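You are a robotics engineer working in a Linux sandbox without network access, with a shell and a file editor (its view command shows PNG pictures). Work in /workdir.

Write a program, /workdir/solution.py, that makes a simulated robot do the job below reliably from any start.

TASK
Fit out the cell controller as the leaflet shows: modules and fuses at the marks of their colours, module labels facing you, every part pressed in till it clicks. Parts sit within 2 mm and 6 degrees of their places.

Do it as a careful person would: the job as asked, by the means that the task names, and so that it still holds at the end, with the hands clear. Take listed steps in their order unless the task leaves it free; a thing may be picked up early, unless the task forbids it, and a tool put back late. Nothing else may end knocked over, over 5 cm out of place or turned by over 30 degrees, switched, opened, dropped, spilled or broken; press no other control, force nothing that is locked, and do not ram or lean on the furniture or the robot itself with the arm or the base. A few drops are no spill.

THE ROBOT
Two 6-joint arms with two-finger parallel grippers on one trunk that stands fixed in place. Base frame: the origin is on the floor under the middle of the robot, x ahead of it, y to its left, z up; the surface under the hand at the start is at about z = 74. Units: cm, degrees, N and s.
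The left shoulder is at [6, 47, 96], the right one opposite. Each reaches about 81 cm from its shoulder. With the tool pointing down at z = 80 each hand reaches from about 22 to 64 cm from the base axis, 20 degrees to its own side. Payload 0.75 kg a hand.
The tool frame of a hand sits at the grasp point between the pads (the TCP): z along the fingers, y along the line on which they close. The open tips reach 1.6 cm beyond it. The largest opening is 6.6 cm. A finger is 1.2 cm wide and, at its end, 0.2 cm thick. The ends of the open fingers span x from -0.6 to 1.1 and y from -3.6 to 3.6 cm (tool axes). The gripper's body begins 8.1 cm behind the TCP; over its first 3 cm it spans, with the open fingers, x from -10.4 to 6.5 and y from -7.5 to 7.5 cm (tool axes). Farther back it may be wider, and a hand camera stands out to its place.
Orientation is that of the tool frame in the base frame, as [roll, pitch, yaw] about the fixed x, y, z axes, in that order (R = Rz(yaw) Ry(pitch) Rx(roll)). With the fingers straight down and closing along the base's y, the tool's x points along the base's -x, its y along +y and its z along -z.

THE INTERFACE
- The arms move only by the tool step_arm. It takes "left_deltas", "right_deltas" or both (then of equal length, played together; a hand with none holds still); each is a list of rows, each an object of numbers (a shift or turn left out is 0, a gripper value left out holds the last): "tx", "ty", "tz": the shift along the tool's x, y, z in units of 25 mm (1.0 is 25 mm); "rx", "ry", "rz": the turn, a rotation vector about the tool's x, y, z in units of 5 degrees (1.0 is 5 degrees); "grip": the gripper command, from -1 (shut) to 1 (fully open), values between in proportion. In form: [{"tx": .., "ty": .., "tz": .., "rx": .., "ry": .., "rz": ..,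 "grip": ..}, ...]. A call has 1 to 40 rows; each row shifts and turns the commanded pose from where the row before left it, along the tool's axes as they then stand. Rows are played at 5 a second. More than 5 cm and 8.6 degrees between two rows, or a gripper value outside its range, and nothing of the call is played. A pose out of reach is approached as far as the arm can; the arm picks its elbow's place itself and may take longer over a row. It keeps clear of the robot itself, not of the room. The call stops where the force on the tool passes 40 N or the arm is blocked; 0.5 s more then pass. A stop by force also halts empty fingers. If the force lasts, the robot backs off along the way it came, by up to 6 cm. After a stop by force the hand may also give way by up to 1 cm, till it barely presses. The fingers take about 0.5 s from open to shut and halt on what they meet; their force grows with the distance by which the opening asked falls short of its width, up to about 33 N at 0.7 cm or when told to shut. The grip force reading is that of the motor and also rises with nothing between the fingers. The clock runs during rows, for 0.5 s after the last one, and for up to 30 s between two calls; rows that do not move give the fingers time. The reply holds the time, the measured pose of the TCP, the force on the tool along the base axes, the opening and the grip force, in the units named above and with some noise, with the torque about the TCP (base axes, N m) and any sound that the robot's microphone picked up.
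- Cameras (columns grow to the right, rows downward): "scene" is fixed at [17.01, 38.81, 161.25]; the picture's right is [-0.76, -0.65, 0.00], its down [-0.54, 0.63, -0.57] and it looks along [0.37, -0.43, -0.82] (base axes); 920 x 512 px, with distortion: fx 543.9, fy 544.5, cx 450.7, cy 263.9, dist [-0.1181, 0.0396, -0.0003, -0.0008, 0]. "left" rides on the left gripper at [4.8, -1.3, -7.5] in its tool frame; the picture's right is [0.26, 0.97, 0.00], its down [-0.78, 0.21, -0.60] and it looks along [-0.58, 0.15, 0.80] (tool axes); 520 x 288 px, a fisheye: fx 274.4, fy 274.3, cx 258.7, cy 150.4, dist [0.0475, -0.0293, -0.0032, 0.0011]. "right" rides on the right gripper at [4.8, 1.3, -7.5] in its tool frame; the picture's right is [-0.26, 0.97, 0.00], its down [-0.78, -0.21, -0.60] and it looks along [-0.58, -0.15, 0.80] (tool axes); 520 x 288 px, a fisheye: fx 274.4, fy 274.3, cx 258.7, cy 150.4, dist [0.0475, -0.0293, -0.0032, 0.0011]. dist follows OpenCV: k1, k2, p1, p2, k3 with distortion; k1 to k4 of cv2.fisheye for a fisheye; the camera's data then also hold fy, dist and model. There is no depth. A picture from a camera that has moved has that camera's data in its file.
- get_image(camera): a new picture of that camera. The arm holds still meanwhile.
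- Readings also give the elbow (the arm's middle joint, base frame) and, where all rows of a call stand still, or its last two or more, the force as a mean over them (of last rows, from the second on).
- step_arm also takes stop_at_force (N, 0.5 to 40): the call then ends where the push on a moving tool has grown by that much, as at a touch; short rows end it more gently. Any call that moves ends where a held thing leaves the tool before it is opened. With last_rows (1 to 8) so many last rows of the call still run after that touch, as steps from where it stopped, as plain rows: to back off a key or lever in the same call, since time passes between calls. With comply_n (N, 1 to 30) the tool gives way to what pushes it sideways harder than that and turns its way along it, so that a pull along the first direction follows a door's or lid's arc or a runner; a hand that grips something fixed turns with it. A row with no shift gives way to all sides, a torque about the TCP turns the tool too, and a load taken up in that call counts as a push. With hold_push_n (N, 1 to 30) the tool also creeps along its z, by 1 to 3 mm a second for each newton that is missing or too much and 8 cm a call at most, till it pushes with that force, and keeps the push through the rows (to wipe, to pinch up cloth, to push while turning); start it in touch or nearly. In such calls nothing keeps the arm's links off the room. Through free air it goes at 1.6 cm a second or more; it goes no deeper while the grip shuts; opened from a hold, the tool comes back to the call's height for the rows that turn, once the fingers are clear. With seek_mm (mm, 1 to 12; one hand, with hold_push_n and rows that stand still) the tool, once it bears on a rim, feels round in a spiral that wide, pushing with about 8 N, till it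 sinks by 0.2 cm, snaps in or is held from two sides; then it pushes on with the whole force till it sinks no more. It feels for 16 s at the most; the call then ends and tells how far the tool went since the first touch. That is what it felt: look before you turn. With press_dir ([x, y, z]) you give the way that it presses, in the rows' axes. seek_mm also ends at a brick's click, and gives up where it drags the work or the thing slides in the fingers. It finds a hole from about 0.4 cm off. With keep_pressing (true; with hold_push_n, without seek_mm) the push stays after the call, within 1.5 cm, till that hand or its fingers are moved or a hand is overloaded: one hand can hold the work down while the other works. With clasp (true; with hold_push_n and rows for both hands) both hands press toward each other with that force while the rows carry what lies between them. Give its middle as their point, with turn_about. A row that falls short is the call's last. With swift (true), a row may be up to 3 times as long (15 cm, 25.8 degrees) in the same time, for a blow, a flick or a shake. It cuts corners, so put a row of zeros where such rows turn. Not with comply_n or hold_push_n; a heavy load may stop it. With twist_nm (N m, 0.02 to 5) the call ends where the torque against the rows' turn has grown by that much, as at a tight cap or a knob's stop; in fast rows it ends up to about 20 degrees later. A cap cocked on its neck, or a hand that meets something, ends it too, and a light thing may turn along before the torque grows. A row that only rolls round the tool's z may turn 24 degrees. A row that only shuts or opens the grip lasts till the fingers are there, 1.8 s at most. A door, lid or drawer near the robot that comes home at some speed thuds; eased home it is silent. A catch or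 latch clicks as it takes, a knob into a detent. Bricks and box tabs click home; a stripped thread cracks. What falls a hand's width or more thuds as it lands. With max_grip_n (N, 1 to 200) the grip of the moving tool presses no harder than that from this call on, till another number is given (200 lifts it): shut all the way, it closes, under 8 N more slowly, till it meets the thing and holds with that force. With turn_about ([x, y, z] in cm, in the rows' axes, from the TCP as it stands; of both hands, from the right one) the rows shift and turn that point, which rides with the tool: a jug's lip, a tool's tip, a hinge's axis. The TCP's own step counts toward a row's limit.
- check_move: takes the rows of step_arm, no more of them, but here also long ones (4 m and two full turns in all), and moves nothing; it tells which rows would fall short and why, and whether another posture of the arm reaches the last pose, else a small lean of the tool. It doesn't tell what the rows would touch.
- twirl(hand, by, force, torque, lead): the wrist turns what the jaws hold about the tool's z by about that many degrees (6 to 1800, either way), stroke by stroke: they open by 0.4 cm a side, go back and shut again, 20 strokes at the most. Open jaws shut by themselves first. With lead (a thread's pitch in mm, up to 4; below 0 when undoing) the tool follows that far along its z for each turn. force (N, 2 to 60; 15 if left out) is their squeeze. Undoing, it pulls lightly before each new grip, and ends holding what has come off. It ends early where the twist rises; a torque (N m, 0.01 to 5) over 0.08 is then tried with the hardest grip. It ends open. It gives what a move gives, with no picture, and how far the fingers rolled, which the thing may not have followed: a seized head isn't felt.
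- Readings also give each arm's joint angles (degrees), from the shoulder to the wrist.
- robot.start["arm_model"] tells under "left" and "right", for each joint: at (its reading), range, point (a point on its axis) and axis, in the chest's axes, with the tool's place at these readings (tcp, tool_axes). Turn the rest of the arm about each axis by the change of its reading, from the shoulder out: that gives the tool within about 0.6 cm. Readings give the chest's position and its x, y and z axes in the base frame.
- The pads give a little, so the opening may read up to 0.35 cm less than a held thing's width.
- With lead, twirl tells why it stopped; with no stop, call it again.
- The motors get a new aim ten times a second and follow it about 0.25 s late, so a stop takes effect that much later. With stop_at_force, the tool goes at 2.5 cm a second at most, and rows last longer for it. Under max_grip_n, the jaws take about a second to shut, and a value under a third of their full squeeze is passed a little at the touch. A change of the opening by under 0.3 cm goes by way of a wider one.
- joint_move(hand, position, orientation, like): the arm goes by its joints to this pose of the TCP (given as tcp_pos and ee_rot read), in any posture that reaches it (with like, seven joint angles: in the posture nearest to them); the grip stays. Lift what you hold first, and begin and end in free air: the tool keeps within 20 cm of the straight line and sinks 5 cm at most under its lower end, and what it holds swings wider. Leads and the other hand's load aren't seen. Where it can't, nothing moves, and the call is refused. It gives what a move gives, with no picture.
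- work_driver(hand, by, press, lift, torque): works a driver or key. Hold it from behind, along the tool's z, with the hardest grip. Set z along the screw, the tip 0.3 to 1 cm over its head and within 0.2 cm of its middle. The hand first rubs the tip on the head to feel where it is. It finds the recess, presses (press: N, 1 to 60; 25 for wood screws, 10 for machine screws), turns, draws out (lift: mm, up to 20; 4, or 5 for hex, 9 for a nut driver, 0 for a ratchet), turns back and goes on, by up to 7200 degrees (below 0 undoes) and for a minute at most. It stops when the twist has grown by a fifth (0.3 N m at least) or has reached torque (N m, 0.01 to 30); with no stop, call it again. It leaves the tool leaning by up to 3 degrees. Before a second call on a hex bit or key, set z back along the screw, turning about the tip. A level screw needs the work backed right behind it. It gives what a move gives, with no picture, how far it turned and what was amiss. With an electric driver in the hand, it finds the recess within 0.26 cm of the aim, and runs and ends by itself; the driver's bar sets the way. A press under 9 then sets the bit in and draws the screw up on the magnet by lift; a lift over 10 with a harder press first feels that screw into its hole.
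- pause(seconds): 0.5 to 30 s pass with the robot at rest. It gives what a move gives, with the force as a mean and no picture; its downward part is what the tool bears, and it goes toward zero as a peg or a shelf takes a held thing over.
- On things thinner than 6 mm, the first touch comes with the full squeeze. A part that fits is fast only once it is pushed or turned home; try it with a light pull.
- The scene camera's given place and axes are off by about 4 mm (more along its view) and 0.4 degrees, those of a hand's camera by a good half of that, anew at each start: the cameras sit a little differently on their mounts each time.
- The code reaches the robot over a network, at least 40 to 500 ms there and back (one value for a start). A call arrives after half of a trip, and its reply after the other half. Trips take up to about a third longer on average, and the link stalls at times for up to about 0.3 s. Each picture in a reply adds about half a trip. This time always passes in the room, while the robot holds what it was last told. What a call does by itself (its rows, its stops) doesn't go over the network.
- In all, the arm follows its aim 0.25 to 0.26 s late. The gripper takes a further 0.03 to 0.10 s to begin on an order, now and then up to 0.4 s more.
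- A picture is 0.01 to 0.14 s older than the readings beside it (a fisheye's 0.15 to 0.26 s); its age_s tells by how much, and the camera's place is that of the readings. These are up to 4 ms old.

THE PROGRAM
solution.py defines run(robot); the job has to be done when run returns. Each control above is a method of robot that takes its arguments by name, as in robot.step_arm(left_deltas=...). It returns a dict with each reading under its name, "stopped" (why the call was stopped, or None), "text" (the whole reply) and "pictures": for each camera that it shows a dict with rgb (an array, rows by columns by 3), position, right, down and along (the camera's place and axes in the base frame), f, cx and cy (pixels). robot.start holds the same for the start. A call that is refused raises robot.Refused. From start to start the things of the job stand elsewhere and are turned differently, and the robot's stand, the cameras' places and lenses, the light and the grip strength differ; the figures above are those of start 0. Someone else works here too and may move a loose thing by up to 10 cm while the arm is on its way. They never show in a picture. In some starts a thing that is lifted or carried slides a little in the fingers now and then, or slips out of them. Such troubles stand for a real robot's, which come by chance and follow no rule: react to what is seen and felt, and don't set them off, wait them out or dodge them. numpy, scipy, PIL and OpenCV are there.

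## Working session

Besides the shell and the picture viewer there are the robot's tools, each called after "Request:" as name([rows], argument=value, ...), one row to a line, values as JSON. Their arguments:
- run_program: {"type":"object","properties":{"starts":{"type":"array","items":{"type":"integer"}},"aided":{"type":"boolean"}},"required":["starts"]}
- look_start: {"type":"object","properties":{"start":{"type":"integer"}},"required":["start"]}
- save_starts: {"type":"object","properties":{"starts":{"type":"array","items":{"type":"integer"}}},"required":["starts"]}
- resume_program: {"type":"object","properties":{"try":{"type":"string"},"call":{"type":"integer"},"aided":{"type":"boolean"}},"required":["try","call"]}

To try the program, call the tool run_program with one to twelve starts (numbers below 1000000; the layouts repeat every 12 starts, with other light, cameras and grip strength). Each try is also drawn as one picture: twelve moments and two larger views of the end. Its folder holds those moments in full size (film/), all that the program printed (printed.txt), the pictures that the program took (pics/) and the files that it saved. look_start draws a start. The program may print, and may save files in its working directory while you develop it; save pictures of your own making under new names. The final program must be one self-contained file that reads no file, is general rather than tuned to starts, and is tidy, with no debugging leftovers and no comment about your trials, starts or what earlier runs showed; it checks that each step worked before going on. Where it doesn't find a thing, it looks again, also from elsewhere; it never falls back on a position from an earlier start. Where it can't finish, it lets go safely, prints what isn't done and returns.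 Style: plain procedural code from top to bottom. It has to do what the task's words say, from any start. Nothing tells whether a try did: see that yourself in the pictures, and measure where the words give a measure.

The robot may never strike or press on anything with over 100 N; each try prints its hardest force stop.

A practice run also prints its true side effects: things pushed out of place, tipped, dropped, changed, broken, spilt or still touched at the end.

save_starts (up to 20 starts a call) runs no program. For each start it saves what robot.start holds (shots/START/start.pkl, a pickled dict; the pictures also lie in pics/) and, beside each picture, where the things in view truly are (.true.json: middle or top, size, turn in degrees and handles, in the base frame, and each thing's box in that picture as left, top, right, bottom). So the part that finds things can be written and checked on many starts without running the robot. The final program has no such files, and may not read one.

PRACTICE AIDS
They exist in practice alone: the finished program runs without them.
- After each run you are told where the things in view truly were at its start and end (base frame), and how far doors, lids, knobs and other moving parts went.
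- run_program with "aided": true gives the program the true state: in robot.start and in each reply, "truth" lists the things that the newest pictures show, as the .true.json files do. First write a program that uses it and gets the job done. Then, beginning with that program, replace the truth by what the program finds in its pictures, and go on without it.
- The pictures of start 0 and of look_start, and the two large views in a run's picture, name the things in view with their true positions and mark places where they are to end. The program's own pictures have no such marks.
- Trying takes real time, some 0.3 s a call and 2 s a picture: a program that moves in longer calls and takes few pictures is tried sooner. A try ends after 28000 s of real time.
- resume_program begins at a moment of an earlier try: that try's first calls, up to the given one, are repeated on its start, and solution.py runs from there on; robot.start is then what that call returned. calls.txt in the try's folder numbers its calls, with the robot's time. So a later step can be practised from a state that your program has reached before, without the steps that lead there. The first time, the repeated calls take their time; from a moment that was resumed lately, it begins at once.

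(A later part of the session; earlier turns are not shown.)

```bash
cd /workdir; cat src/d_kin.py src/e_motion.py
```

```text
# ---------------------------------------------------------------- arm kinematics

JOINTS = [0, 1, 3, 4, 5, 6]
STIFFNESS = np.array([120, 330, 280, 45, 85, 20])       # N m for a radian
LEARNING = np.array([0.6, 0.7, 0.35, 0.35, 0.35, 0.35])
SAG = np.array([0, 1.5, 0.65, 0, 0, 0]) * DEG            # how far the joints rest beyond their aim
PLAY = np.array([0.35, 0.9, 0.25, 0.15, 0.15, 0.25]) * DEG  # how far they trail it either way


def make_arm(robot, side):
    """The state of one arm. Joint angles are signed as on the right arm."""
    model, start = robot.start['arm_model'][side], robot.start
    points = np.array(model['point'], float)
    upper = points[3] - points[1]
    sign = 1 if side == 'right' else -1
    signs = np.array([sign, 1, 1, sign, 1, sign])
    limits = np.sort(np.array(model['range'])[JOINTS] * signs[:, None]) * DEG
    axes = [[-sign * .256, .9667, 0], [-.776, -sign * .2055, -.5965], [-.5766, -sign * .1528, .8026]]
    arm = dict(side=side, sign=sign, low=limits[:, 0], high=limits[:, 1],
               shoulder=points[1] + start['chest position'], upper=np.linalg.norm(upper),
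               bend=np.arctan2(np.hypot(*upper[:2]), upper[2]) - model['at'][1] * DEG,
               fore=np.linalg.norm(points[5] - points[3]), hand=np.linalg.norm(model['tcp'] - points[5]),
               mount=pose([4.765, sign * 1.26, -7.5], Rotation.from_matrix(np.transpose(axes)).as_matrix()),
               offset=np.zeros(6), mount_error=np.zeros(6), heading=np.ones(6), sag=SAG, play=PLAY, held=None, grip=1.0,
               read=np.array(start[side + '_joint angles'])[JOINTS] * signs * DEG, signs=signs)
    arm['bias'] = (camera_pose(start['pictures'][side]) @ inverse(arm['mount']))[:3, 3] - start[side + '_tcp_pos']
    take_reading(arm, start)
    arm['command'] = arm['read'].copy()
    return arm


def chain(arm, q):
    """The tool's pose, and each joint's axis and a point on it, for one or many joint vectors."""
    q = np.moveaxis(q, -1, 0)
    waist = turn(Z, q[0])
    elbow = arm['shoulder'] + arm['upper'] * (waist @ turn(Y, q[1] + arm['bend']))[..., 2]
    fore = waist @ turn(Y, q[1] + q[2])
    wrist = elbow + arm['fore'] * fore[..., 2]
    hand = fore @ turn(Z, q[3]) @ turn(Y, q[4])
    shoulder = arm['shoulder'] + 0 * wrist
    axes = np.stack([Z + 0 * wrist, waist[..., 1], waist[..., 1], fore[..., 2], hand[..., 1], hand[..., 2]], -2)
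    pivots = np.stack([shoulder, shoulder, elbow, wrist, wrist, wrist], -2)
    return pose(wrist + arm['hand'] * hand[..., 2], hand @ turn(Z, q[5])), axes, pivots


def forward(arm, q):
    return chain(arm, q)[0]


def jacobian(arm, q, point):
    _, axes, pivots = chain(arm, q)
    return np.vstack([np.cross(axes, point - pivots).T, axes.T])


def solve_joints(arm, T, near=None):
    """Joint vectors for one or many tool poses, with the wrist bent the way that `near` has it."""
    to_wrist = T[..., :3, 3] - arm['hand'] * T[..., :3, 2] - arm['shoulder']
    x, y, z = np.moveaxis(to_wrist, -1, 0)
    a, b = arm['upper'], arm['fore']
    elbow = np.arccos(np.clip((x * x + y * y + z * z - a * a - b * b) / (2 * a * b), -1, 1))
    waist = np.arctan2(y, x)
    lift = np.arctan2(np.hypot(x, y), z) - np.arctan2(b * np.sin(elbow), a + b * np.cos(elbow))
    rest = np.swapaxes(turn(Z, waist) @ turn(Y, lift + elbow), -1, -2) @ T[..., :3, :3]
    way = 1 if near is None or near[4] >= 0 else -1
    roll = np.arctan2(way * rest[..., 1, 2], way * rest[..., 0, 2])
    pitch = way * np.arccos(np.clip(rest[..., 2, 2], -1, 1))
    spin = np.arctan2(way * rest[..., 2, 1], -way * rest[..., 2, 0])
    q = np.stack([waist, lift - arm['bend'], elbow + arm['bend'], roll, pitch, spin], -1)
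    return q if near is None else near + wrapped(q - near)


def take_reading(arm, reply):
    side = arm['side']
    rotation = Rotation.from_euler('xyz', reply[side + '_ee_rot'], degrees=True).as_matrix()
    arm['read'] = solve_joints(arm, pose(reply[side + '_tcp_pos'] + arm['bias'], rotation), arm['read'])
    arm['opening'] = reply[side + '_opening']
    arm['force'] = np.array(reply[side + '_wrist_force'], float)


def joints_of(arm):
    """Where the joints truly are: the readings plus the offsets that the calibration found."""
    return arm['read'] + arm['offset']


def tool_of(arm):
    return forward(arm, joints_of(arm))


def mount_of(arm):
    return arm['mount'] @ pose(arm['mount_error'][:3], turn(arm['mount_error'][3:], 1.0))


def leaning(pitch, heading=0.0, camera_on_top=True):
    """The tool's axes with the fingers leaning from straight down toward `heading`, closing level."""
    roll = turn(Z, np.pi if camera_on_top else 0.0)
    return turn(Z, heading) @ turn(Y, np.pi - pitch) @ roll


def joint_room(arm, q):
    """How far joint vectors stay inside the joints' ranges and short of a straight elbow or wrist.

    The shoulder counts as having more room, since it sags beyond its aim.
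    """
    read = q - arm['offset']
    return np.minimum(np.minimum(read - arm['low'], arm['high'] + 2 * SAG - read).min(-1),
                      np.minimum(read[..., 2] - arm['bend'] - 6 * DEG, read[..., 4] - 8 * DEG))


def joints_for(arm, T):
    q = solve_joints(arm, T)
    return wrapped(q - arm['offset']) + arm['offset']


# ---------------------------------------------------------------- keeping clear of things

def grid_points(*axes):
    return np.stack(np.meshgrid(*axes, indexing='ij'), -1).reshape(-1, len(axes))


def finger_points():
    rows = []
    for z in (1.55, 1.1, 0.7, 0.3, -0.1, -0.5, -0.9, -1.4, -2, -2.8, -3.6):
        t = (1.6 - z) / 5.2
        rows.append(grid_points(np.linspace(-0.4 - 1.2 * t, 1.05 + 1.3 * t, 4), [0.4 * t, 0.25 + 2.3 * t], [z]))
    return np.vstack(rows + [grid_points([-2.8, -1, 1, 2.8], [0.5, 2.5], [-4.8, -6, -7.5])])


FINGER = [np.array([(0.13, 0, 1.4), (0.91, 0, 1.45), (-0.23, 0.1, 1.0), (0.93, 0.37, 1.1), (-2.84, 0.98, -6.8),
                    (2.33, 0.4, -3.9), (-1.37, 2, -3.3), (2.13, 2.42, -4.3)]),
          np.array([(2 + 0.88 * np.cos(a), y, -5.25 + 0.88 * np.sin(a))
                    for a in np.arange(10) * np.pi / 5 for y in (0.52, 2.44)]),
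          grid_points([-1.5, 2.3], [0.52, 2.44], [-8.1, -6])]
FINGER_POINTS = finger_points()
BODY_POINTS = np.vstack([grid_points([-2, 2], np.linspace(-7, 7, 9), [-8.6, -10.6]),
                         grid_points([3.5, 6], [-2.5, 0, 2.5], [-7.5, -10.6]),
                         [(x, y, z) for x, z in ((-4, -11), (-6, -10.8), (-7.8, -10.4), (-9.5, -10), (-10.3, -11.6),
                                                 (-8, -13.5)) for y in (-2, -0.7, 0.7, 2)]])
BODY_RADIUS, LINK_RADIUS = 0.6, 4.5


def box_points(kind, spacing=0.6):
    """Points on a part's surface, in its own frame."""
    size = np.array(SIZE[kind])
    points = grid_points(*(np.linspace(-0.5, 0.5, int(s / spacing) + 2) for s in size))
    return (points[abs(points).max(1) > 0.49] + [0, 0, 0.5]) * size


def zone(place, box):
    return dict(kind='plate', pose=place, solids=np.array([box]))


def distance_to(things, points):
    """Each point's distance from the nearest of the things; negative inside one."""
    nearest = np.full(points.shape[:-1], np.inf)
    for thing in things:
        local = apply(inverse(thing['pose']), points)
        for solid in thing.get('solids', SHAPES[thing['kind']]['solids']):
            out = np.maximum(solid[:3] - local, local - solid[3:])
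            nearest = np.minimum(nearest, np.linalg.norm(np.maximum(out, 0), axis=-1) + np.minimum(out.max(-1), 0))
    return nearest


def clearance(cell, arm, q, opening, ignore=(), load=None):
    """The least gap between the arm (and a load in its fingers) and the room, over joint vectors."""
    tool, _, pivots = chain(arm, np.atleast_2d(q))
    fingers = np.vstack([(FINGER_POINTS + [0, opening / 2, 0]) * [1, side, 1] for side in (-1, 1)])
    groups = [(apply(tool, fingers), 0.0), (apply(tool, BODY_POINTS), BODY_RADIUS),
              (apply(tool, np.outer([-14, -17, -20], Z)), LINK_RADIUS),
              (pivots[:, 2:3] + (pivots[:, 3:4] - pivots[:, 2:3]) * np.linspace(0, 1, 6)[:, None], LINK_RADIUS)]
    if load is not None:
        groups.append((apply(tool @ load['in_hand'], box_points(load['kind'], 1.5)), 0.0))
    points = np.concatenate([p for p, _ in groups], 1)
    radius = np.concatenate([np.full(p.shape[1], r) for p, r in groups])
    things = [t for t in (*cell['things'], *cell['zones'].values()) if not any(t is other for other in (*ignore, load))]
    return (np.minimum(distance_to(things, points), points[..., 2] - cell['table']) - radius).min()


# ---------------------------------------------------------------- moving

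def listen(cell, reply):
    """Counts the snaps of parts that click in and the pops of parts that come unlatched."""
    for line in reply['text'].splitlines():
        if line.startswith('heard'):
            sounds = re.findall('snap|pop', line)
            cell['sounds'] += sounds
            cell['latched'] += sounds.count('snap') - sounds.count('pop')
    return reply


def play(cell, arm, commands):
    """Sends joint commands as rows. Raises an error when the arm is stopped or loses its load."""
    commands = np.clip(commands, arm['low'] + 0.4 * DEG, arm['high'] - 0.4 * DEG)
    poses = forward(arm, np.array([arm['command'], *commands]))
    rows = []
    for before, after in zip(poses, poses[1:]):
        step = inverse(before) @ after
        values = np.r_[step[:3, 3] / 2.5, rotvec(step[:3, :3]) / (5 * DEG), arm['grip']]
        rows.append(dict(zip(('tx', 'ty', 'tz', 'rx', 'ry', 'rz', 'grip'), values.tolist())))
    for first in range(0, len(rows), 40):
        reply = cell['robot'].step_arm(**{arm['side'] + '_deltas': rows[first:first + 40]})
        arm['command'] = arm['read'] = np.array(commands[:first + 40][-1])
        take_reading(arm, listen(cell, reply))
        if reply['stopped'] or 'commanded pose is now' in reply['text']:
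            arm['command'] = arm['read'].copy()
            raise RuntimeError('the %s arm was stopped: %s' % (arm['side'], reply['stopped']))


def glide(cell, arm, path, pace=3.5, learn=True):
    """Follows joint waypoints, at `pace` cm a row at the most, starting and ending gently.

    Each joint is aimed beyond its place by the lead that it needs against gravity and friction.
    These leads are learnt from moves that end in free air.
    """
    path = np.vstack([joints_of(arm), reachable(arm, np.array(path))])
    commands = [arm['command']]
    for before, after in zip(path, path[1:]):
        arm['heading'] = np.where(abs(after - before) > 0.05 * DEG, np.sign(after - before), arm['heading'])
        lead = arm['play'] * arm['heading'] - arm['sag'] - arm['offset']
        commands += list(np.linspace(before, after, 2 + int(abs(after - before).max() / (3 * DEG))) + lead)
    poses = forward(arm, np.array(commands))
    shift = np.linalg.norm(np.diff(poses[:, :3, 3], axis=0), axis=1)
    swing = np.linalg.norm(rotvec(poses[1:, :3, :3] @ np.swapaxes(poses[:-1, :3, :3], 1, 2)), axis=1)
    joint = abs(np.diff(commands, axis=0)).max(1)
    way = np.r_[0, np.cumsum(np.max([shift / pace, np.maximum(swing, 0.8 * joint) / min(8 * DEG, 4 * DEG * pace)], 0))]
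    count = int(way[-1]) + (4 if pace > 1 else 2)
    speed = np.minimum(np.minimum(np.arange(1, count + 1), np.arange(count, 0, -1)) / (3 if pace > 1 else 1), 1)
    stations = np.cumsum(speed) / speed.sum() * way[-1]
    commands = np.array([np.interp(stations, way, column) for column in np.transpose(commands)]).T
    play(cell, arm, commands)
    if learn:
        arm['sag'] = arm['sag'] + LEARNING * np.clip(joints_of(arm) - path[-1], -1.5 * DEG, 1.5 * DEG)
        if np.linalg.norm(difference(tool_of(arm), forward(arm, path[-1]))[:3]) > (3.2 if pace > 1 else 1.9):
            raise RuntimeError('the %s arm met something on its way' % arm['side'])


def reachable(arm, q):
    """Joint vectors drawn back inside the joints' ranges and from a straight elbow."""
    short = np.maximum(arm['offset'][2] + arm['bend'] + 10 * DEG - q[..., 2], 0)
    q = q + np.multiply.outer(short, [0, -0.5, 1, 0, 0, 0])
    return np.clip(q, arm['low'] + arm['offset'] + 2 * DEG, arm['high'] + arm['offset'] - 0.5 * DEG)


def straight(arm, start, goal, spacing=1.0):
    """Joint waypoints that take the tool in a straight line from the joints `start` to a pose."""
    here = forward(arm, start)
    twist = difference(goal, here)
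    count = 1 + int(max(np.linalg.norm(twist[:3]) / spacing, np.linalg.norm(twist[3:]) / (4 * DEG)))
    poses = np.array([nudged(here, twist * (i + 1) / count, here[:3, 3]) for i in range(count)])
    return solve_joints(arm, poses, start)


def travel(cell, arm, goal):
    """Goes to the joints `goal` over everything that is known: up, across and down."""
    start, goal, load = joints_of(arm), reachable(arm, goal), arm['held']
    ends = [forward(arm, q) for q in (start, goal)]
    opening = max(arm['opening'], 3.3 * (arm['grip'] + 1))
    for height in cell['table'] + np.arange(2, 40, 1.5):
        up, down = (reachable(arm, straight(arm, q, shifted(T, max(0, height - T[2, 3]) * Z), 2.0))
                    for q, T in zip((start, goal), ends))
        across = np.linspace(up[-1], down[-1], 3 + int(abs(up[-1] - down[-1]).max() / (4 * DEG)))
        if clearance(cell, arm, across[1:-1], opening, load=load) > 2.0:
            return glide(cell, arm, np.vstack([up, across, down[::-1], goal]))
    raise RuntimeError('no free way for the %s arm' % arm['side'])


def settle(cell, arm, goal, sideways, upright, tries=3):
    """Goes straight to a tool pose, and again until the tool is within these distances of it."""
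    for _ in range(tries):
        miss = difference(goal, tool_of(arm))
        if np.hypot(*miss[:2]) < sideways and abs(miss[2]) < upright:
            return
        glide(cell, arm, straight(arm, joints_of(arm), goal), 1.0)


def set_opening(cell, arm, opening, rows=3):
    arm['grip'] = float(np.clip(opening / 3.3 - 1, -1, 1))
    play(cell, arm, [arm['command']] * rows)


def anchor(cell, arm):
    """Gives the arm an aim that is known exactly: the place where it stands, a little higher."""
    q = arm['read'] - SAG - 2 * PLAY * [0, 1, 0, 0, 0, 0]
    T = forward(arm, q)
    angles = Rotation.from_matrix(T[:3, :3]).as_euler('xyz', degrees=True)
    reply = cell['robot'].joint_move(hand=arm['side'], position=T[:3, 3].tolist(), orientation=angles.tolist(),
                                     like=np.insert(q * arm['signs'] / DEG, 2, 0).tolist())
    arm['command'] = q
    take_reading(arm, listen(cell, reply))


def park(cell, arm):
    """Draws the arm back to its own side, keeping the roll of the hand."""
    goal = np.array([-arm['sign'] * 5, -10, 105, 0, 70, 0]) * DEG
    goal[5] = np.clip(joints_of(arm)[5], -150 * DEG, 150 * DEG)
    if cell['out'] is arm:
        travel(cell, arm, goal)
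        cell['out'] = None


def bring_out(cell, arm):
    """Only one arm at a time is over the work."""
    if cell['out'] is not None and cell['out'] is not arm:
        park(cell, cell['out'])
    cell['out'] = arm


# ---------------------------------------------------------------- looking

def look(cell, arm=None):
    """A view from an arm's camera, or from the scene camera."""
    name = arm['side'] if arm else 'scene'
    picture = listen(cell, cell['robot'].get_image(camera=name))['pictures'][name]
    if arm is None:
        return make_view(picture, camera_pose(picture), cell['table'])
    told = camera_pose(picture) @ inverse(arm['mount'])
    arm['bias'] += 0.2 * np.clip(told[:3, 3] - forward(arm, arm['read'])[:3, 3], -0.03, 0.03)
    arm['read'] = solve_joints(arm, told, arm['read'])
    tool = tool_of(arm)
    return make_view(picture, tool @ mount_of(arm), cell['table'], tool, arm['opening'])


def viewpoint(arm, target, distance, rotation):
    """The tool pose that shows a point just above the fingertips in the picture."""
    camera = pose(rotation=rotation) @ arm['mount']
    return pose(target - distance * camera[:3, :3] @ unit(np.array([0, -0.15, 1])) - camera[:3, 3], rotation)


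def can_stand_at(cell, arm, q, gap=2.0):
    return joint_room(arm, q) > 6 * DEG and clearance(cell, arm, q, 6.6, load=arm['held']) > gap


def look_at(cell, arm, target, distance, grip=1.0):
    """Brings the camera over a point and looks. Gives None where the arm cannot get there."""
    for pitch in (35, 45, 25, 55):
        for heading in (0, 20, -20, 40, -40, 60):
            q = joints_for(arm, viewpoint(arm, target, distance, leaning(pitch * DEG, -arm['sign'] * heading * DEG)))
            if can_stand_at(cell, arm, q) and q[5] * arm['sign'] < 0:
                bring_out(cell, arm)
                arm['grip'] = grip
                travel(cell, arm, q)
                return look(cell, arm)
    return None


def from_above(view, image, height, scale):
    """An image of a view, laid out on a level plane: rows along x, columns along y."""
    xs, ys = (np.arange(low, high, 1 / scale) for low, high in BENCH)
    points = np.stack(np.broadcast_arrays(xs[:, None], ys, view['table'] + height), -1)
    return read_pixels(image, project(view, points)), points


# ---------------------------------------------------------------- the backplane and the calibration

BENCH, BENCH_HEIGHT = ((20, 84), (-62, 44)), 74.0


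def find_plate(view):
    """The backplane's rough pose, from a match of its top view."""
    scale, half = 2, 34
    picture, points = from_above(view, view['image'], 1.5, scale)
    shape, best = SHAPES['plate'], (0.0, None)
    cells = (grid_points(*[np.arange(-half, half + 1)] * 2) / scale) @ np.eye(2, 3)
    for yaw in np.arange(-40, 41, 4) * DEG:
        local = cells @ turn(Z, yaw)
        inside = ((local[:, None, :2] >= shape['low'][:, :2]) & (local[:, None, :2] < shape['high'][:, :2])).all(2)
        top = (inside * shape['high'][:, 2]).argmax(1)
        pattern = np.where(inside.any(1)[:, None], shape['colour'][top], PAINT['mat']).astype('f4')
        score = cv2.matchTemplate(picture, pattern.reshape(2 * half + 1, -1, 3), cv2.TM_CCOEFF_NORMED)
        row, column = np.unravel_index(score.argmax(), score.shape)
        if score.max() > best[0]:
            best = score.max(), pose(points[row + half, column + half] - 1.5 * Z, turn(Z, yaw))
    plate = dict(kind='plate', pose=best[1])
    about = plate['pose'][:3, 3]
    move = search_edges(view, [plate], [], Z, about, np.arange(-4, 5, 2) * DEG, (X, Y), 1.5)[1]
    fit = fit_edges(view, [plate], [], about, [2, 2, 2, 3 * DEG, 3 * DEG, 5 * DEG], (6, 4, 3, 2), move)
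    found = fit['move'] @ plate['pose']
    if fit['share'] > 0.5 and fit['count'] > 100:
        return pose([*found[:2, 3], view['table']], turn(Z, yaw_of(found)))
    return None


def sight_plate(cell, arm, view):
    """Measures the camera's pose against the backplane and adds it to the calibration."""
    plate, camera = cell['plate'], view['camera']
    others = [t for t in cell['things'] if t is not plate]
    known = sum(s['arm'] is arm for s in cell['sightings'])
    about = plate['pose'][:3, 3]
    reach = np.linalg.norm(about - camera[:3, 3]) * (0.18 if known < 2 else 0.07)
    rolls = np.arange(-6, 7, 3) * DEG if known < 2 else [0.0]
    move = search_edges(view, [plate], others, camera[:3, 2], about, rolls, camera[:3, :2].T, reach, 25)[1]
    fit = fit_edges(view, [plate], others, about, [3, 3, 3] + [6 * DEG] * 3, (10, 7, 5, 3, 2, 2), move)
    if fit['share'] < 0.55 or fit['count'] < 250:
        return False
    lever = np.eye(6)
    lever[:3, 3:] = np.cross(np.eye(3), camera[:3, 3] - about).T
    covariance = 2 * lever @ fit['covariance'] @ lever.T + np.diag(np.square([0.03] * 3 + [0.07 * DEG] * 3))
    cell['sightings'].append(dict(arm=arm, read=arm['read'].copy(), weight=np.linalg.inv(covariance),
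                                  camera=inverse(fit['move'] @ plate['pose']) @ camera))
    adjust_calibration(cell)
    return True


def adjust_calibration(cell):
    """The joint offsets, camera mounts and backplane pose that explain all sightings best."""
    arms, plate = cell['arms'], cell['plate']
    spread = np.r_[np.array([1, 1, 1, 3, 3, 3]) * DEG, [0.25] * 3, [0.25 * DEG] * 3]
    prior = 1 / np.r_[spread, spread, 3, 3, 1, 3 * DEG] ** 2
    for _ in range(4):
        state = np.r_[[v for arm in arms for v in (*arm['offset'], *arm['mount_error'])], 0, 0, 0, 0]
        normal, pull = np.diag(prior), -prior * state
        for sighting in cell['sightings']:
            arm = sighting['arm']
            q = sighting['read'] + arm['offset']
            expected, seen = forward(arm, q) @ mount_of(arm), plate['pose'] @ sighting['camera']
            J, first = np.zeros((6, 28)), 0 if arm is arms[0] else 12
            J[:, first:first + 6] = jacobian(arm, q, expected[:3, 3])
            J[:, first + 6:first + 12] = np.kron(np.eye(2), expected[:3, :3])
            J[:3, 24:27], J[:, 27] = -np.eye(3), -np.r_[np.cross(Z, seen[:3, 3] - plate['pose'][:3, 3]), Z]
            error = difference(seen, expected)
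            sighting['misfit'] = error @ sighting['weight'] @ error
            weighted = J.T @ sighting['weight'] / (1 + sighting['misfit'] / 40 * sighting.get('settled', 0))
            normal, pull = normal + weighted @ J, pull + weighted @ error
            sighting['settled'] = 1
        step = np.linalg.solve(normal, pull)
        for arm, part in zip(arms, step[:24].reshape(2, 2, 6)):
            arm['offset'], arm['mount_error'] = arm['offset'] + part[0], arm['mount_error'] + part[1]
        plate['pose'] = nudged(plate['pose'], np.r_[step[24:27], 0, 0, step[27]], plate['pose'][:3, 3])
    cell['table'] = plate['pose'][2, 3]


def calibrate(cell, arm):
    """Looks at the backplane from many sides, to learn how the arm's readings are off."""
    bring_out(cell, arm)
    for pitch, heading, on_top, distance, aside in (
            (0, 20, False, 34, 0), (10, 50, False, 28, 3), (-5, -10, False, 30, -4), (35, 0, True, 30, 0),
            (20, -20, True, 26, -5), (50, 15, True, 27, 0), (45, -25, True, 24, -3), (60, 0, True, 24, 2),
            (45, 0, True, 21, 4), (30, 0, True, 21, -3)):
        rotation = leaning(pitch * DEG, arm['sign'] * heading * DEG, on_top)
        for nearer in (0, 3, 6, 9):
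            target = apply(cell['plate']['pose'], np.array([-nearer, arm['sign'] * (aside - nearer), 1.0]))
            q = joints_for(arm, viewpoint(arm, target, distance, rotation))
            if can_stand_at(cell, arm, q) and forward(arm, q)[2, 3] > cell['table'] + 11:
                travel(cell, arm, q)
                sight_plate(cell, arm, look(cell, arm))
                break
    if sum(s['arm'] is arm and s['misfit'] < 60 for s in cell['sightings']) < 4:
        raise RuntimeError('the %s arm could not be calibrated' % arm['side'])


def fence_leaflet(cell):
    """The leaflet leans back from a line somewhere behind the backplane and the parts in front of it."""
    plate = cell['plate']['pose']
    places = [apply(inverse(plate), thing['pose'][:3, 3]) for thing in cell['things']]
    foot = max([11.5] + [x + 3 for x, y, _ in places if -29 < y < 21])
    cell['zones']['leaflet'] = zone(plate @ pose(foot * X, turn(Y, 20 * DEG)), [0, -29, -20, 30, 16, 32])


def make_cell(robot):
    """All that is known of the work: the arms, the things seen so far, and zones to keep out of."""
    zones = dict(stand=zone(np.eye(4), [-30, -35, 0, 19.5, 35, BENCH_HEIGHT + 10]),
                 unseen=zone(np.eye(4), [25, -90, 0, 90, 90, BENCH_HEIGHT + 7]))
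    return dict(robot=robot, table=BENCH_HEIGHT, things=[], zones=zones, sightings=[], out=None,
                sounds=[], latched=0, jobs=job_list(), arms=[make_arm(robot, side) for side in ('left', 'right')])


def open_cell(cell):
    """Parks both arms and finds the backplane."""
    for arm in cell['arms']:
        anchor(cell, arm)
        cell['out'] = arm
        park(cell, arm)
    found = find_plate(look(cell))
    for arm in cell['arms']:
        for x, y in ((50, 0), (45, -15 * arm['sign'])):
            view = look_at(cell, arm, np.array([x, y, cell['table']]), 36) if found is None else None
            found = find_plate(view) if view else found
    if found is None:
        raise RuntimeError('the backplane was not found')
    cell['plate'] = dict(kind='plate', pose=found)
    cell['things'].append(cell['plate'])
    fence_leaflet(cell)
```

```bash
cd /workdir; cat src/f_find.py src/g_plan.py
```

```text
# ---------------------------------------------------------------- finding the parts

HUES = dict(mat=[(88, 125, 98), (100, 136, 108)], neutral=[(128, 140, 130), (134, 138, 122)],
            blue=[(54, 97, 150)], yellow=[(195, 180, 45)], orange=[(205, 125, 50)], red=[(165, 45, 38)],
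            purple=[(130, 75, 160)], green=[(55, 128, 60), (82, 138, 86)])
HUE_OF = dict(power='neutral', network='blue', input='neutral', drive='neutral', safety='yellow', plug='green',
              relay='orange', red='red', blue='blue', fibre='purple', holder='neutral')
GREYS = dict(drive=(0, 125), holder=(0, 125), power=(100, 400), input=(100, 400))
PALE = ('power', 'input')


def hue_table():
    """For every colour, in 64 steps a channel, the hue that it is nearest to in shade or gloss."""
    def features(rgb):
        return (rgb - rgb.mean(-1, keepdims=True)) / (rgb.max(-1, keepdims=True) + 25)
    colours = features(grid_points(*[np.arange(2, 256, 4.0)] * 3)).astype('f4')
    nearest = []
    for name, paints in HUES.items():
        glosses = (0,) if name in ('mat', 'green') else (0, 25)
        samples = [np.multiply(p, shade) + gloss for p in paints for shade in (0.45, 1.0) for gloss in glosses]
        nearest.append(np.min([((colours - features(s)) ** 2).sum(1) for s in samples], 0))
    return np.argmin(nearest, 0).astype(np.uint8).reshape(64, 64, 64)


HUE_TABLE = hue_table()


def hue_map(view, hue):
    """1 where a picture shows a hue. A plug's row of buttons counts as part of its green."""
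    if 'hues' not in view:
        view['hues'] = HUE_TABLE[tuple(np.moveaxis(np.clip(view['image'] / 4, 0, 63).astype(int), -1, 0))]
    shown = (view['hues'] == list(HUES).index(hue)).astype('f4')
    if hue == 'green':
        shown = cv2.morphologyEx(shown, cv2.MORPH_CLOSE, np.ones((9, 9)))
    return shown * view['open']


def resting_poses(kind, fallen):
    """How a part stands on a level surface, or the ways that it can lie there, about its middle."""
    size = np.array(SIZE[kind])
    ways = [np.eye(3)]
    if fallen:
        ways = [turn(X, np.pi / 2), turn(Y, np.pi / 2), turn(X, np.pi)]
        ways += [turn(Y, -np.pi / 2)] * (kind in MODULES)
    return [pose(abs(R[2] @ size) / 2 * Z, R) @ pose(-size[2] / 2 * Z) for R in ways]


def middle_of(part):
    return apply(part['pose'], SIZE[part['kind']][2] / 2 * Z)


def paint_check(view, part, others):
    """The share of a part's painted faces that show its hue, and the brightness of their upper ones."""
    kind, origin = part['kind'], view['camera'][:3, 3]
    paint, centre = np.array(PAINT[kind], float), SIZE[kind][2] * 0.6 * Z
    points = (box_points(kind, 0.45) - centre) * 0.85 + centre
    if kind == 'fibre':
        points = grid_points([-0.45, 0.45], np.linspace(-0.5, 0.5, 5), [4.75, 4.95])
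    leds = grid_points([-2.4, -2.26], [-0.8, 0, 0.8], [6.07]) if kind in MODULES else points[:0]
    points = apply(part['pose'], np.vstack([points, leds]))
    pixels = project(view, points)
    _, colour, owner = cast_rays(view, unit(points - origin), [part] + others)
    shown = (owner == 0) & (read_pixels(view['open'], pixels) > 0.99)
    painted, lit = (shown & (unit(colour) @ unit(np.array(p, float)) > 0.99999) for p in (paint, PAINT['led']))
    if painted.sum() < 8:
        return np.nan, 0.0
    light = (colour[:, 1] / paint[1])[painted]
    brightness = read_pixels(view['image'], pixels[painted])[:, 1] / light
    share = read_pixels(hue_map(view, HUE_OF[kind]), pixels[painted]).mean()
    if kind in MODULES and part['pose'][2, 2] > 0.9:
        glow = read_pixels(view['image'], pixels[lit]) if lit.any() else np.ones((1, 3))
        share *= 1 if np.median(glow[:, 1] / (glow[:, [0, 2]].max(1) + 1)) > 1.25 else 0.4
    return share, np.median(brightness[light > min(0.9, light.max() - 0.01)])


def refit(view, part, others, shift=0.5, twist=8 * DEG, reaches=(5, 3, 2), lean=0.2 * DEG):
    """A part that rests on the bench, fitted anew, with 'quality' from 0 to 1 for how well it shows."""
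    fit = fit_edges(view, [part], others, middle_of(part), [shift, shift, 0.1, lean, lean, twist], reaches)
    part = dict(part, pose=fit['move'] @ part['pose'], count=fit['count'])
    share, part['brightness'] = paint_check(view, part, others)
    low, high = GREYS.get(part['kind'], (0, 999))
    least_count, full_share = (8, 0.9) if part['kind'] == 'fibre' else (14, 0.6)
    part['quality'] = 0.0
    if share > 0 and fit['count'] >= least_count and low <= part['brightness'] < high:
        part['quality'] = fit['share'] * min(1, share / full_share) * (1 - 0.1 * fit['scatter'])
    return part


def spots_of(view, kind, height, others):
    """Places where the picture shows a patch of a part's hue that no known thing explains."""
    scale, shown = 4, hue_map(view, HUE_OF[kind])
    if kind in GREYS:
        low, high = GREYS[kind]
        shown *= (view['image'][..., 1] > 0.45 * low) & (view['image'][..., 1] < high)
    for thing in others:
        for solid in SHAPES[thing['kind']]['solids'] if 'merit' not in thing else ():
            corners = project(view, apply(thing['pose'], grid_points(*np.linspace(solid[:3], solid[3:], 5).T)))
            cv2.fillConvexPoly(shown, cv2.convexHull(np.rint(corners).astype(np.int32)), 0)
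    patch, points = from_above(view, shown, height, scale)
    window = int(0.9 * min(SIZE[kind][:2]) * scale) | 1
    near = cv2.GaussianBlur(cv2.blur(patch, (window, window)), (0, 0), window / 3)
    strong = (near > (0.2 if kind == 'fibre' else 0.4)) & (cv2.blur(patch, (14 * scale + 1,) * 2) < 0.45)
    strong &= np.linalg.norm((points - view['camera'][:3, 3])[..., :2], axis=-1) < 1.3 * (
        view['camera'][2, 3] - view['table'])
    spots, points = [], points[strong][np.argsort(-near[strong])]
    while len(points):
        spots.append(points[0])
        points = points[np.linalg.norm(points - points[0], axis=1) > min(SIZE[kind][:2])]
    return spots


def find_parts(view, kind, others, fallen=False, near=None, radius=12):
    """All parts of a kind that a view shows, the clearest first, apart from the known `others`."""
    found, holders = [], [thing for thing in others if thing['kind'] == 'holder']
    for rest in resting_poses(kind, fallen):
        top = apply(rest, box_points(kind))[:, 2].max()
        for spot in spots_of(view, kind, top if kind == 'fibre' else 0.8 * top, others):
            sure = [part for part in found if part['quality'] > 0.8]
            if near is not None and np.linalg.norm((spot - near)[:2]) > radius:
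                continue
            if distance_to(sure, spot) < 0.8 or distance_to(others, spot - 0.3 * top * Z) < -0.2:
                continue
            part = dict(kind=kind, pose=shifted(rest, [*spot[:2], view['table']]))
            reach = 2.8 if kind == 'fibre' and fallen else 0.32 * max(SIZE[kind][:2]) + 0.2
            quarters = np.arange(-45, 315 if fallen or kind in MODULES else 135, 10).reshape(-1, 9) * DEG
            for holder in holders if kind == 'fibre' and not fallen else ():
                if distance_to([holder], part['pose'][:3, 3] + Z) < 0.3:
                    part['pose'], quarters = shifted(part['pose'], HOLDER_FLOOR * Z), [[yaw_of(holder['pose'])]]
            for angles in quarters:
                score, move = search_edges(view, [part], others, Z, middle_of(part), angles, (X, Y), reach)
                if score > 0.2:
                    found.append(refit(view, moved([part], move)[0], others))
    kept = []
    for part in sorted(found, key=lambda p: -p['quality']):
        if part['quality'] > 0.55 and distance_to(kept, middle_of(part)) > 0.3:
            if part['pose'][0, 0] < 0 and not fallen and kind not in MODULES:
                part['pose'] = part['pose'] @ pose(rotation=turn(Z, np.pi))
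            kept.append(part)
    return kept


def forget(cell, thing):
    cell['things'] = [other for other in cell['things'] if other is not thing]


def loose_parts(cell, kind=None):
    return [thing for thing in cell['things'] if 'merit' in thing and kind in (None, thing['kind'])]


def note_parts(cell, view, kinds, fallen=False, near=None, radius=12):
    """Brings what is known of the loose things up to date with a view. Gives those that it shows."""
    for thing in loose_parts(cell):
        others = [other for other in cell['things'] if other is not thing]
        close = np.linalg.norm(middle_of(thing) - view['camera'][:3, 3]) < 35
        if close and thing['kind'] != 'fibre' and paint_check(view, thing, others)[0] < 0.15:
            forget(cell, thing)
    shown = []
    for kind in kinds:
        others = [t for t in cell['things'] if 'merit' not in t or any(t is s for s in shown)
                  or t['kind'] == 'holder' != kind]
        if kind == 'holder':
            caps = spots_of(view, 'fibre', SIZE['fibre'][2], others)
            parts = [part for cap in caps[:2] for part in find_parts(view, kind, others, near=cap, radius=4)
                     if distance_to([part], cap - 3.5 * Z) < 0][:1]
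        else:
            parts = find_parts(view, kind, others, fallen, near, radius)
        for part in parts:
            part['merit'] = part['quality'] ** 2 * np.sqrt(part['count'])
            rivals = [t for t in loose_parts(cell) if {t['kind'], kind} != {'holder', 'fibre'}
                      and min(distance_to([t], middle_of(part)), distance_to([part], middle_of(t))) < 0.4]
            twins = [t for t in rivals if t['kind'] == kind or {t['kind'], kind} == set(PALE)]
            part['shades'] = twins[0]['shades'] if twins else []
            part['shades'].append(part['brightness'])
            if all(part['merit'] > (0.7 if any(t is twin for twin in twins) else 1.0) * t['merit'] for t in rivals):
                for rival in rivals:
                    forget(cell, rival)
                cell['things'].append(part)
                shown.append(part)
    name_pale_modules(cell)
    return shown


def name_pale_modules(cell):
    """The grey and the white module differ in brightness alone, which is surest in comparison."""
    pale = sorted((t for t in loose_parts(cell) if t['kind'] in PALE), key=lambda t: np.median(t['shades']))
    missing = [kind for kind in PALE if not any(t['kind'] == kind and 'merit' not in t for t in cell['things'])]
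    for rank, thing in enumerate(pale):
        thing['kind'] = missing[rank] if len(pale) == len(missing) else PALE[int(np.median(thing['shades']) > 180)]


def survey_spots(cell, arm, shift=0.0):
    """Points to look at that cover an arm's half of the bench."""
    middle = cell['plate']['pose'][1, 3]
    return [np.array([x + shift, middle - arm['sign'] * (aside - shift), cell['table'] + 2])
            for x, aside in ((42, 4), (42, 19), (42, 32), (54, 31), (64, 28), (57, 18))]


def survey(cell, arm, kinds):
    """Looks over an arm's half of the bench, with the fingers shut so that they hide little."""
    for spot in survey_spots(cell, arm):
        view = look_at(cell, arm, spot, 28, grip=-0.95)
        if view:
            note_parts(cell, view, kinds)


# ---------------------------------------------------------------- planning grasps

TIP = np.array([0.3, 0, 1.0])       # the middle of the fingertips' touch, in the tool frame
GRIP_POINTS = dict({name: [(0, 0, 4.8), (0, 0, 5.4), (-1.6, 0, 5.0), (1.3, 0, 5.0)] for name in MODULES},
                   plug=[(0, 0, 1.95)], relay=[(0, 0, 2.6), (0, 0, 3.4)], red=[(0, 0, 1.95)],
                   blue=[(0, 0, 1.95)], fibre=[(0, 0, 4.3)])
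STAGING_COST = 6.0


def grasps_of(kind):
    """Tool poses in a part's frame, the width that each one grips, its cost, and whether it suits inserting."""
    poses, widths, costs, inserts = [], [], [], []
    for number, point in enumerate(GRIP_POINTS[kind]):
        for across, on_top in np.ndindex(2, 2):
            for angle in range(-180, 180, 5):
                insert = 10 <= (angle if on_top else -angle) <= 70 and (on_top or across)
                if (insert or angle % 15 == 0) and not (across and point[0]):
                    rotation = leaning(angle * DEG, across * np.pi / 2, on_top)
                    poses.append(pose(point - rotation @ TIP, rotation))
                    widths.append(SIZE[kind][1 - across])
                    costs.append(min(number, 1) + 1.0 * bool(point[0]) + across * (1.0 + 2.0 * (kind in MODULES)))
                    inserts.append(insert)
    return np.array(poses), np.array(widths), np.array(costs), np.array(inserts, bool)


def posture_costs(cell, arm, tools):
    """What speaks against holding the tool at each of many poses; infinite where it cannot be done."""
    costs = np.full(len(tools), np.inf)
    i = np.flatnonzero(tools[:, 2, 2] < -0.17)
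    hand = np.vstack([FINGER_POINTS[:8], BODY_POINTS[-24:]])
    lowest = tools[i, 2, :3] @ hand.T + tools[i, 2, 3:] - np.r_[[0.0] * 8, [BODY_RADIUS] * 24]
    i = i[lowest.min(1) > cell['table'] + 0.05]
    if len(i):
        q = joints_for(arm, tools[i])
        read = (q - arm['offset']) / DEG
        cost = (np.maximum(40 - read[:, 2], 0) / 8) ** 2 + (np.maximum(30 - read[:, 4], 0) / 12) ** 2
        cost += (np.maximum(read[:, 1] - 61, 0) / 3) ** 2 + (np.maximum(abs(read[:, 5]) - 160, 0) / 8) ** 2
        cost += (np.arccos(np.minimum(-tools[i, 2, 2], 1)) / (50 * DEG)) ** 2
        cost += 1.0 * (tools[i, 2, 0] < -0.1) + 0.7 * (read[:, 5] * arm['sign'] > 60)
        costs[i] = np.where(joint_room(arm, q) > 4 * DEG, cost, np.inf)
    return costs


def widest_gap(cell, arm, tool, width, ignore):
    """How far the fingers can stand off a part on each side while they come down on it; 0 if not at all."""
    q = joints_for(arm, tool)
    way = np.vstack([q, straight(arm, q, shifted(tool, 6 * Z), 1.0)])
    for gap in np.minimum((1.0, 0.7, 0.45, 0.3), (6.6 - width) / 2):
        if clearance(cell, arm, way, width + 2 * gap, ignore) > (0.2 if gap > 0.4 else 0.1):
            return gap
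    return 0.0


def within_reach(cell, part):
    """Whether an arm can take a part with room to spare."""
    grasps, widths, _, _ = grasps_of(part['kind'])
    tools = part['pose'] @ grasps
    return any(widest_gap(cell, arm, tools[i], widths[i], [part]) > 0.5
               for arm in cell['arms'] for i in np.flatnonzero(posture_costs(cell, arm, tools) < 8))


def staging_poses(cell, part, fallen):
    """Free places on the bench, in front of the backplane and near the part, to set it down for a new grip."""
    plate, kind = cell['plate']['pose'], part['kind']
    spots = apply(plate, grid_points(np.arange(-21, -10, 2.0), np.arange(-9, 16, 3.0), [0.0]))
    spots = np.vstack([spots, apply(plate, grid_points(np.arange(-18, 7, 6.0), [-28, -20, 20, 27], [0.0]))])
    others = [thing for thing in cell['things'] if thing is not part]
    room = distance_to(others, spots + 0.3 * Z) - np.hypot(*SIZE[kind][:2]) / 2
    keep = np.argsort(-np.minimum(room, 3.5), kind='stable')[:max(1, (room > 0.8).sum())]
    poses = [pose(spots[i], turn(Z, yaw * DEG)) for i in keep[:40] for yaw in (-45, -30, -15, 0, 15, 30)]
    costs = [0.4 * max(0, 3.5 - room[i]) for i in keep[:40] for _ in range(6)]
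    roomy = [i for i in keep if room[i] > 3][::4][:5] if fallen or abs(yaw_of(part['pose'])) > 60 * DEG else []
    for rest in resting_poses(kind, False) + resting_poses(kind, True)[:2] * bool(fallen):
        poses += [pose(spots[i], turn(Z, yaw * DEG)) @ rest for i in roomy for yaw in range(0, 360, 30)]
    return np.array(poses), np.r_[costs, np.ones(len(poses) - len(costs))]


def plan_move(cell, part, seat, direct=True):
    """The cheapest first leg of a part's way to its seat, which may lead over the bench for a new grip.

    Gives the arm, the grasp, its width, the fingers' gaps at both ends, the pose where the leg ends,
    whether that is the seat, and the cost of the whole way; or None.
    """
    grasps, widths, grasp_costs, inserts = grasps_of(part['kind'])
    stages, stage_costs = staging_poses(cell, part, lean_of(part['pose']) > 30 * DEG)
    places = np.array([part['pose'], shifted(seat, max(0, DEPTHS[part['kind']] - 1.1) * Z), *stages])
    tools = places[:, None] @ grasps
    costs = np.stack([posture_costs(cell, arm, tools.reshape(-1, 4, 4)).reshape(tools.shape[:2])
                      for arm in cell['arms']], 1) + grasp_costs / 2
    entries = [entry_pose(arm, part['kind'], seat, 1, 0, 0.3) @ grasps for arm in cell['arms']]
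    for side, arm in enumerate(cell['arms']):
        tilted = posture_costs(cell, arm, entries[side])
        costs[1, side] += np.where(inserts & np.isfinite(tilted), 0, np.inf)
    costs = costs.reshape(len(places), -1)
    usable = np.flatnonzero(np.isfinite(costs).any(0))
    costs, gaps = costs[:, usable], {}
    for _ in range(1500):
        onward, routes = costs[1], []
        for _ in range(4):
            leaving = costs[2:] + onward
            through = costs[2:] + (leaving.min(1) + stage_costs + STAGING_COST)[:, None]
            routes.append((costs[0] + onward + (0 if routes or direct else np.inf), leaving, through))
            onward = through.min(0)
            if routes[-1][0].min() < (len(routes) + 0.5) * STAGING_COST:
                break
        legs = int(np.argmin([route[0].min() for route in routes]))
        total, grasp = routes[legs][0].min(), routes[legs][0].argmin()
        if not np.isfinite(total):
            return None
        stops = [(0, grasp)]
        for _, leaving, through in routes[:legs][::-1]:
            stage = through[:, grasp].argmin()
            stops.append((stage + 2, grasp))
            grasp = leaving[stage].argmin()
            stops.append((stage + 2, grasp))
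        stops.append((1, grasp))
        settled = True
        for place, column in stops:
            if (place, column) not in gaps:
                side, g = divmod(usable[column], len(grasps))
                arm = cell['arms'][side]
                gap = widest_gap(cell, arm, tools[place, g], widths[g], [part])
                if place == 1 and clearance(cell, arm, joints_for(arm, entries[side][g]), widths[g], [part]) < 0.2:
                    gap = 0.0
                gaps[place, column] = gap
                wanted = 0.45 if place == 1 else min(1.0, (6.6 - widths[g]) / 2)
                costs[place, column] += (60 if place == 1 else 8) * max(0, wanted - gap) ** 2 if gap else np.inf
                settled &= gap >= wanted
        if settled:
            side, g = divmod(usable[stops[0][1]], len(grasps))
            return dict(arm=cell['arms'][side], grasp=grasps[g], width=widths[g], gaps=(gaps[stops[0]], gaps[stops[1]]),
                        goal=places[stops[1][0]], final=legs == 0, cost=total)
    return None


def job_list():
    """The parts in the leaflet's order, each with its seat on the backplane and the module that it sits in."""
    top = RIM - FOOT + SIZE['power'][2]
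    bays = dict(zip(MODULES, BAY_Y))
    jobs = [(name, name + ' module', (BAY_X, y, RIM), None) for name, y in bays.items()]
    jobs += [('fibre', name + ' transceiver', (BAY_X + x, bays['network'], top), 'network')
             for name, x in zip(('rear', 'front'), CAGE_X)]
    jobs += [('plug', 'plug of the %s module' % name, (BAY_X + SLOT_X, y, top), name)
             for name, y in bays.items() if name != 'network']
    jobs += [('relay', 'relay %d' % (i + 1), (ROW_X, y, RIM), None) for i, y in enumerate(RELAY_Y)]
    jobs += [(name, name + ' fuse', (ROW_X, y, RIM), None) for name, y in FUSE_Y.items()]
    return [dict(kind=kind, name=name, seat=pose(rim - DEPTHS[kind] * Z), host=host, part=None, clicked=False)
            for kind, name, rim, host in jobs]
```

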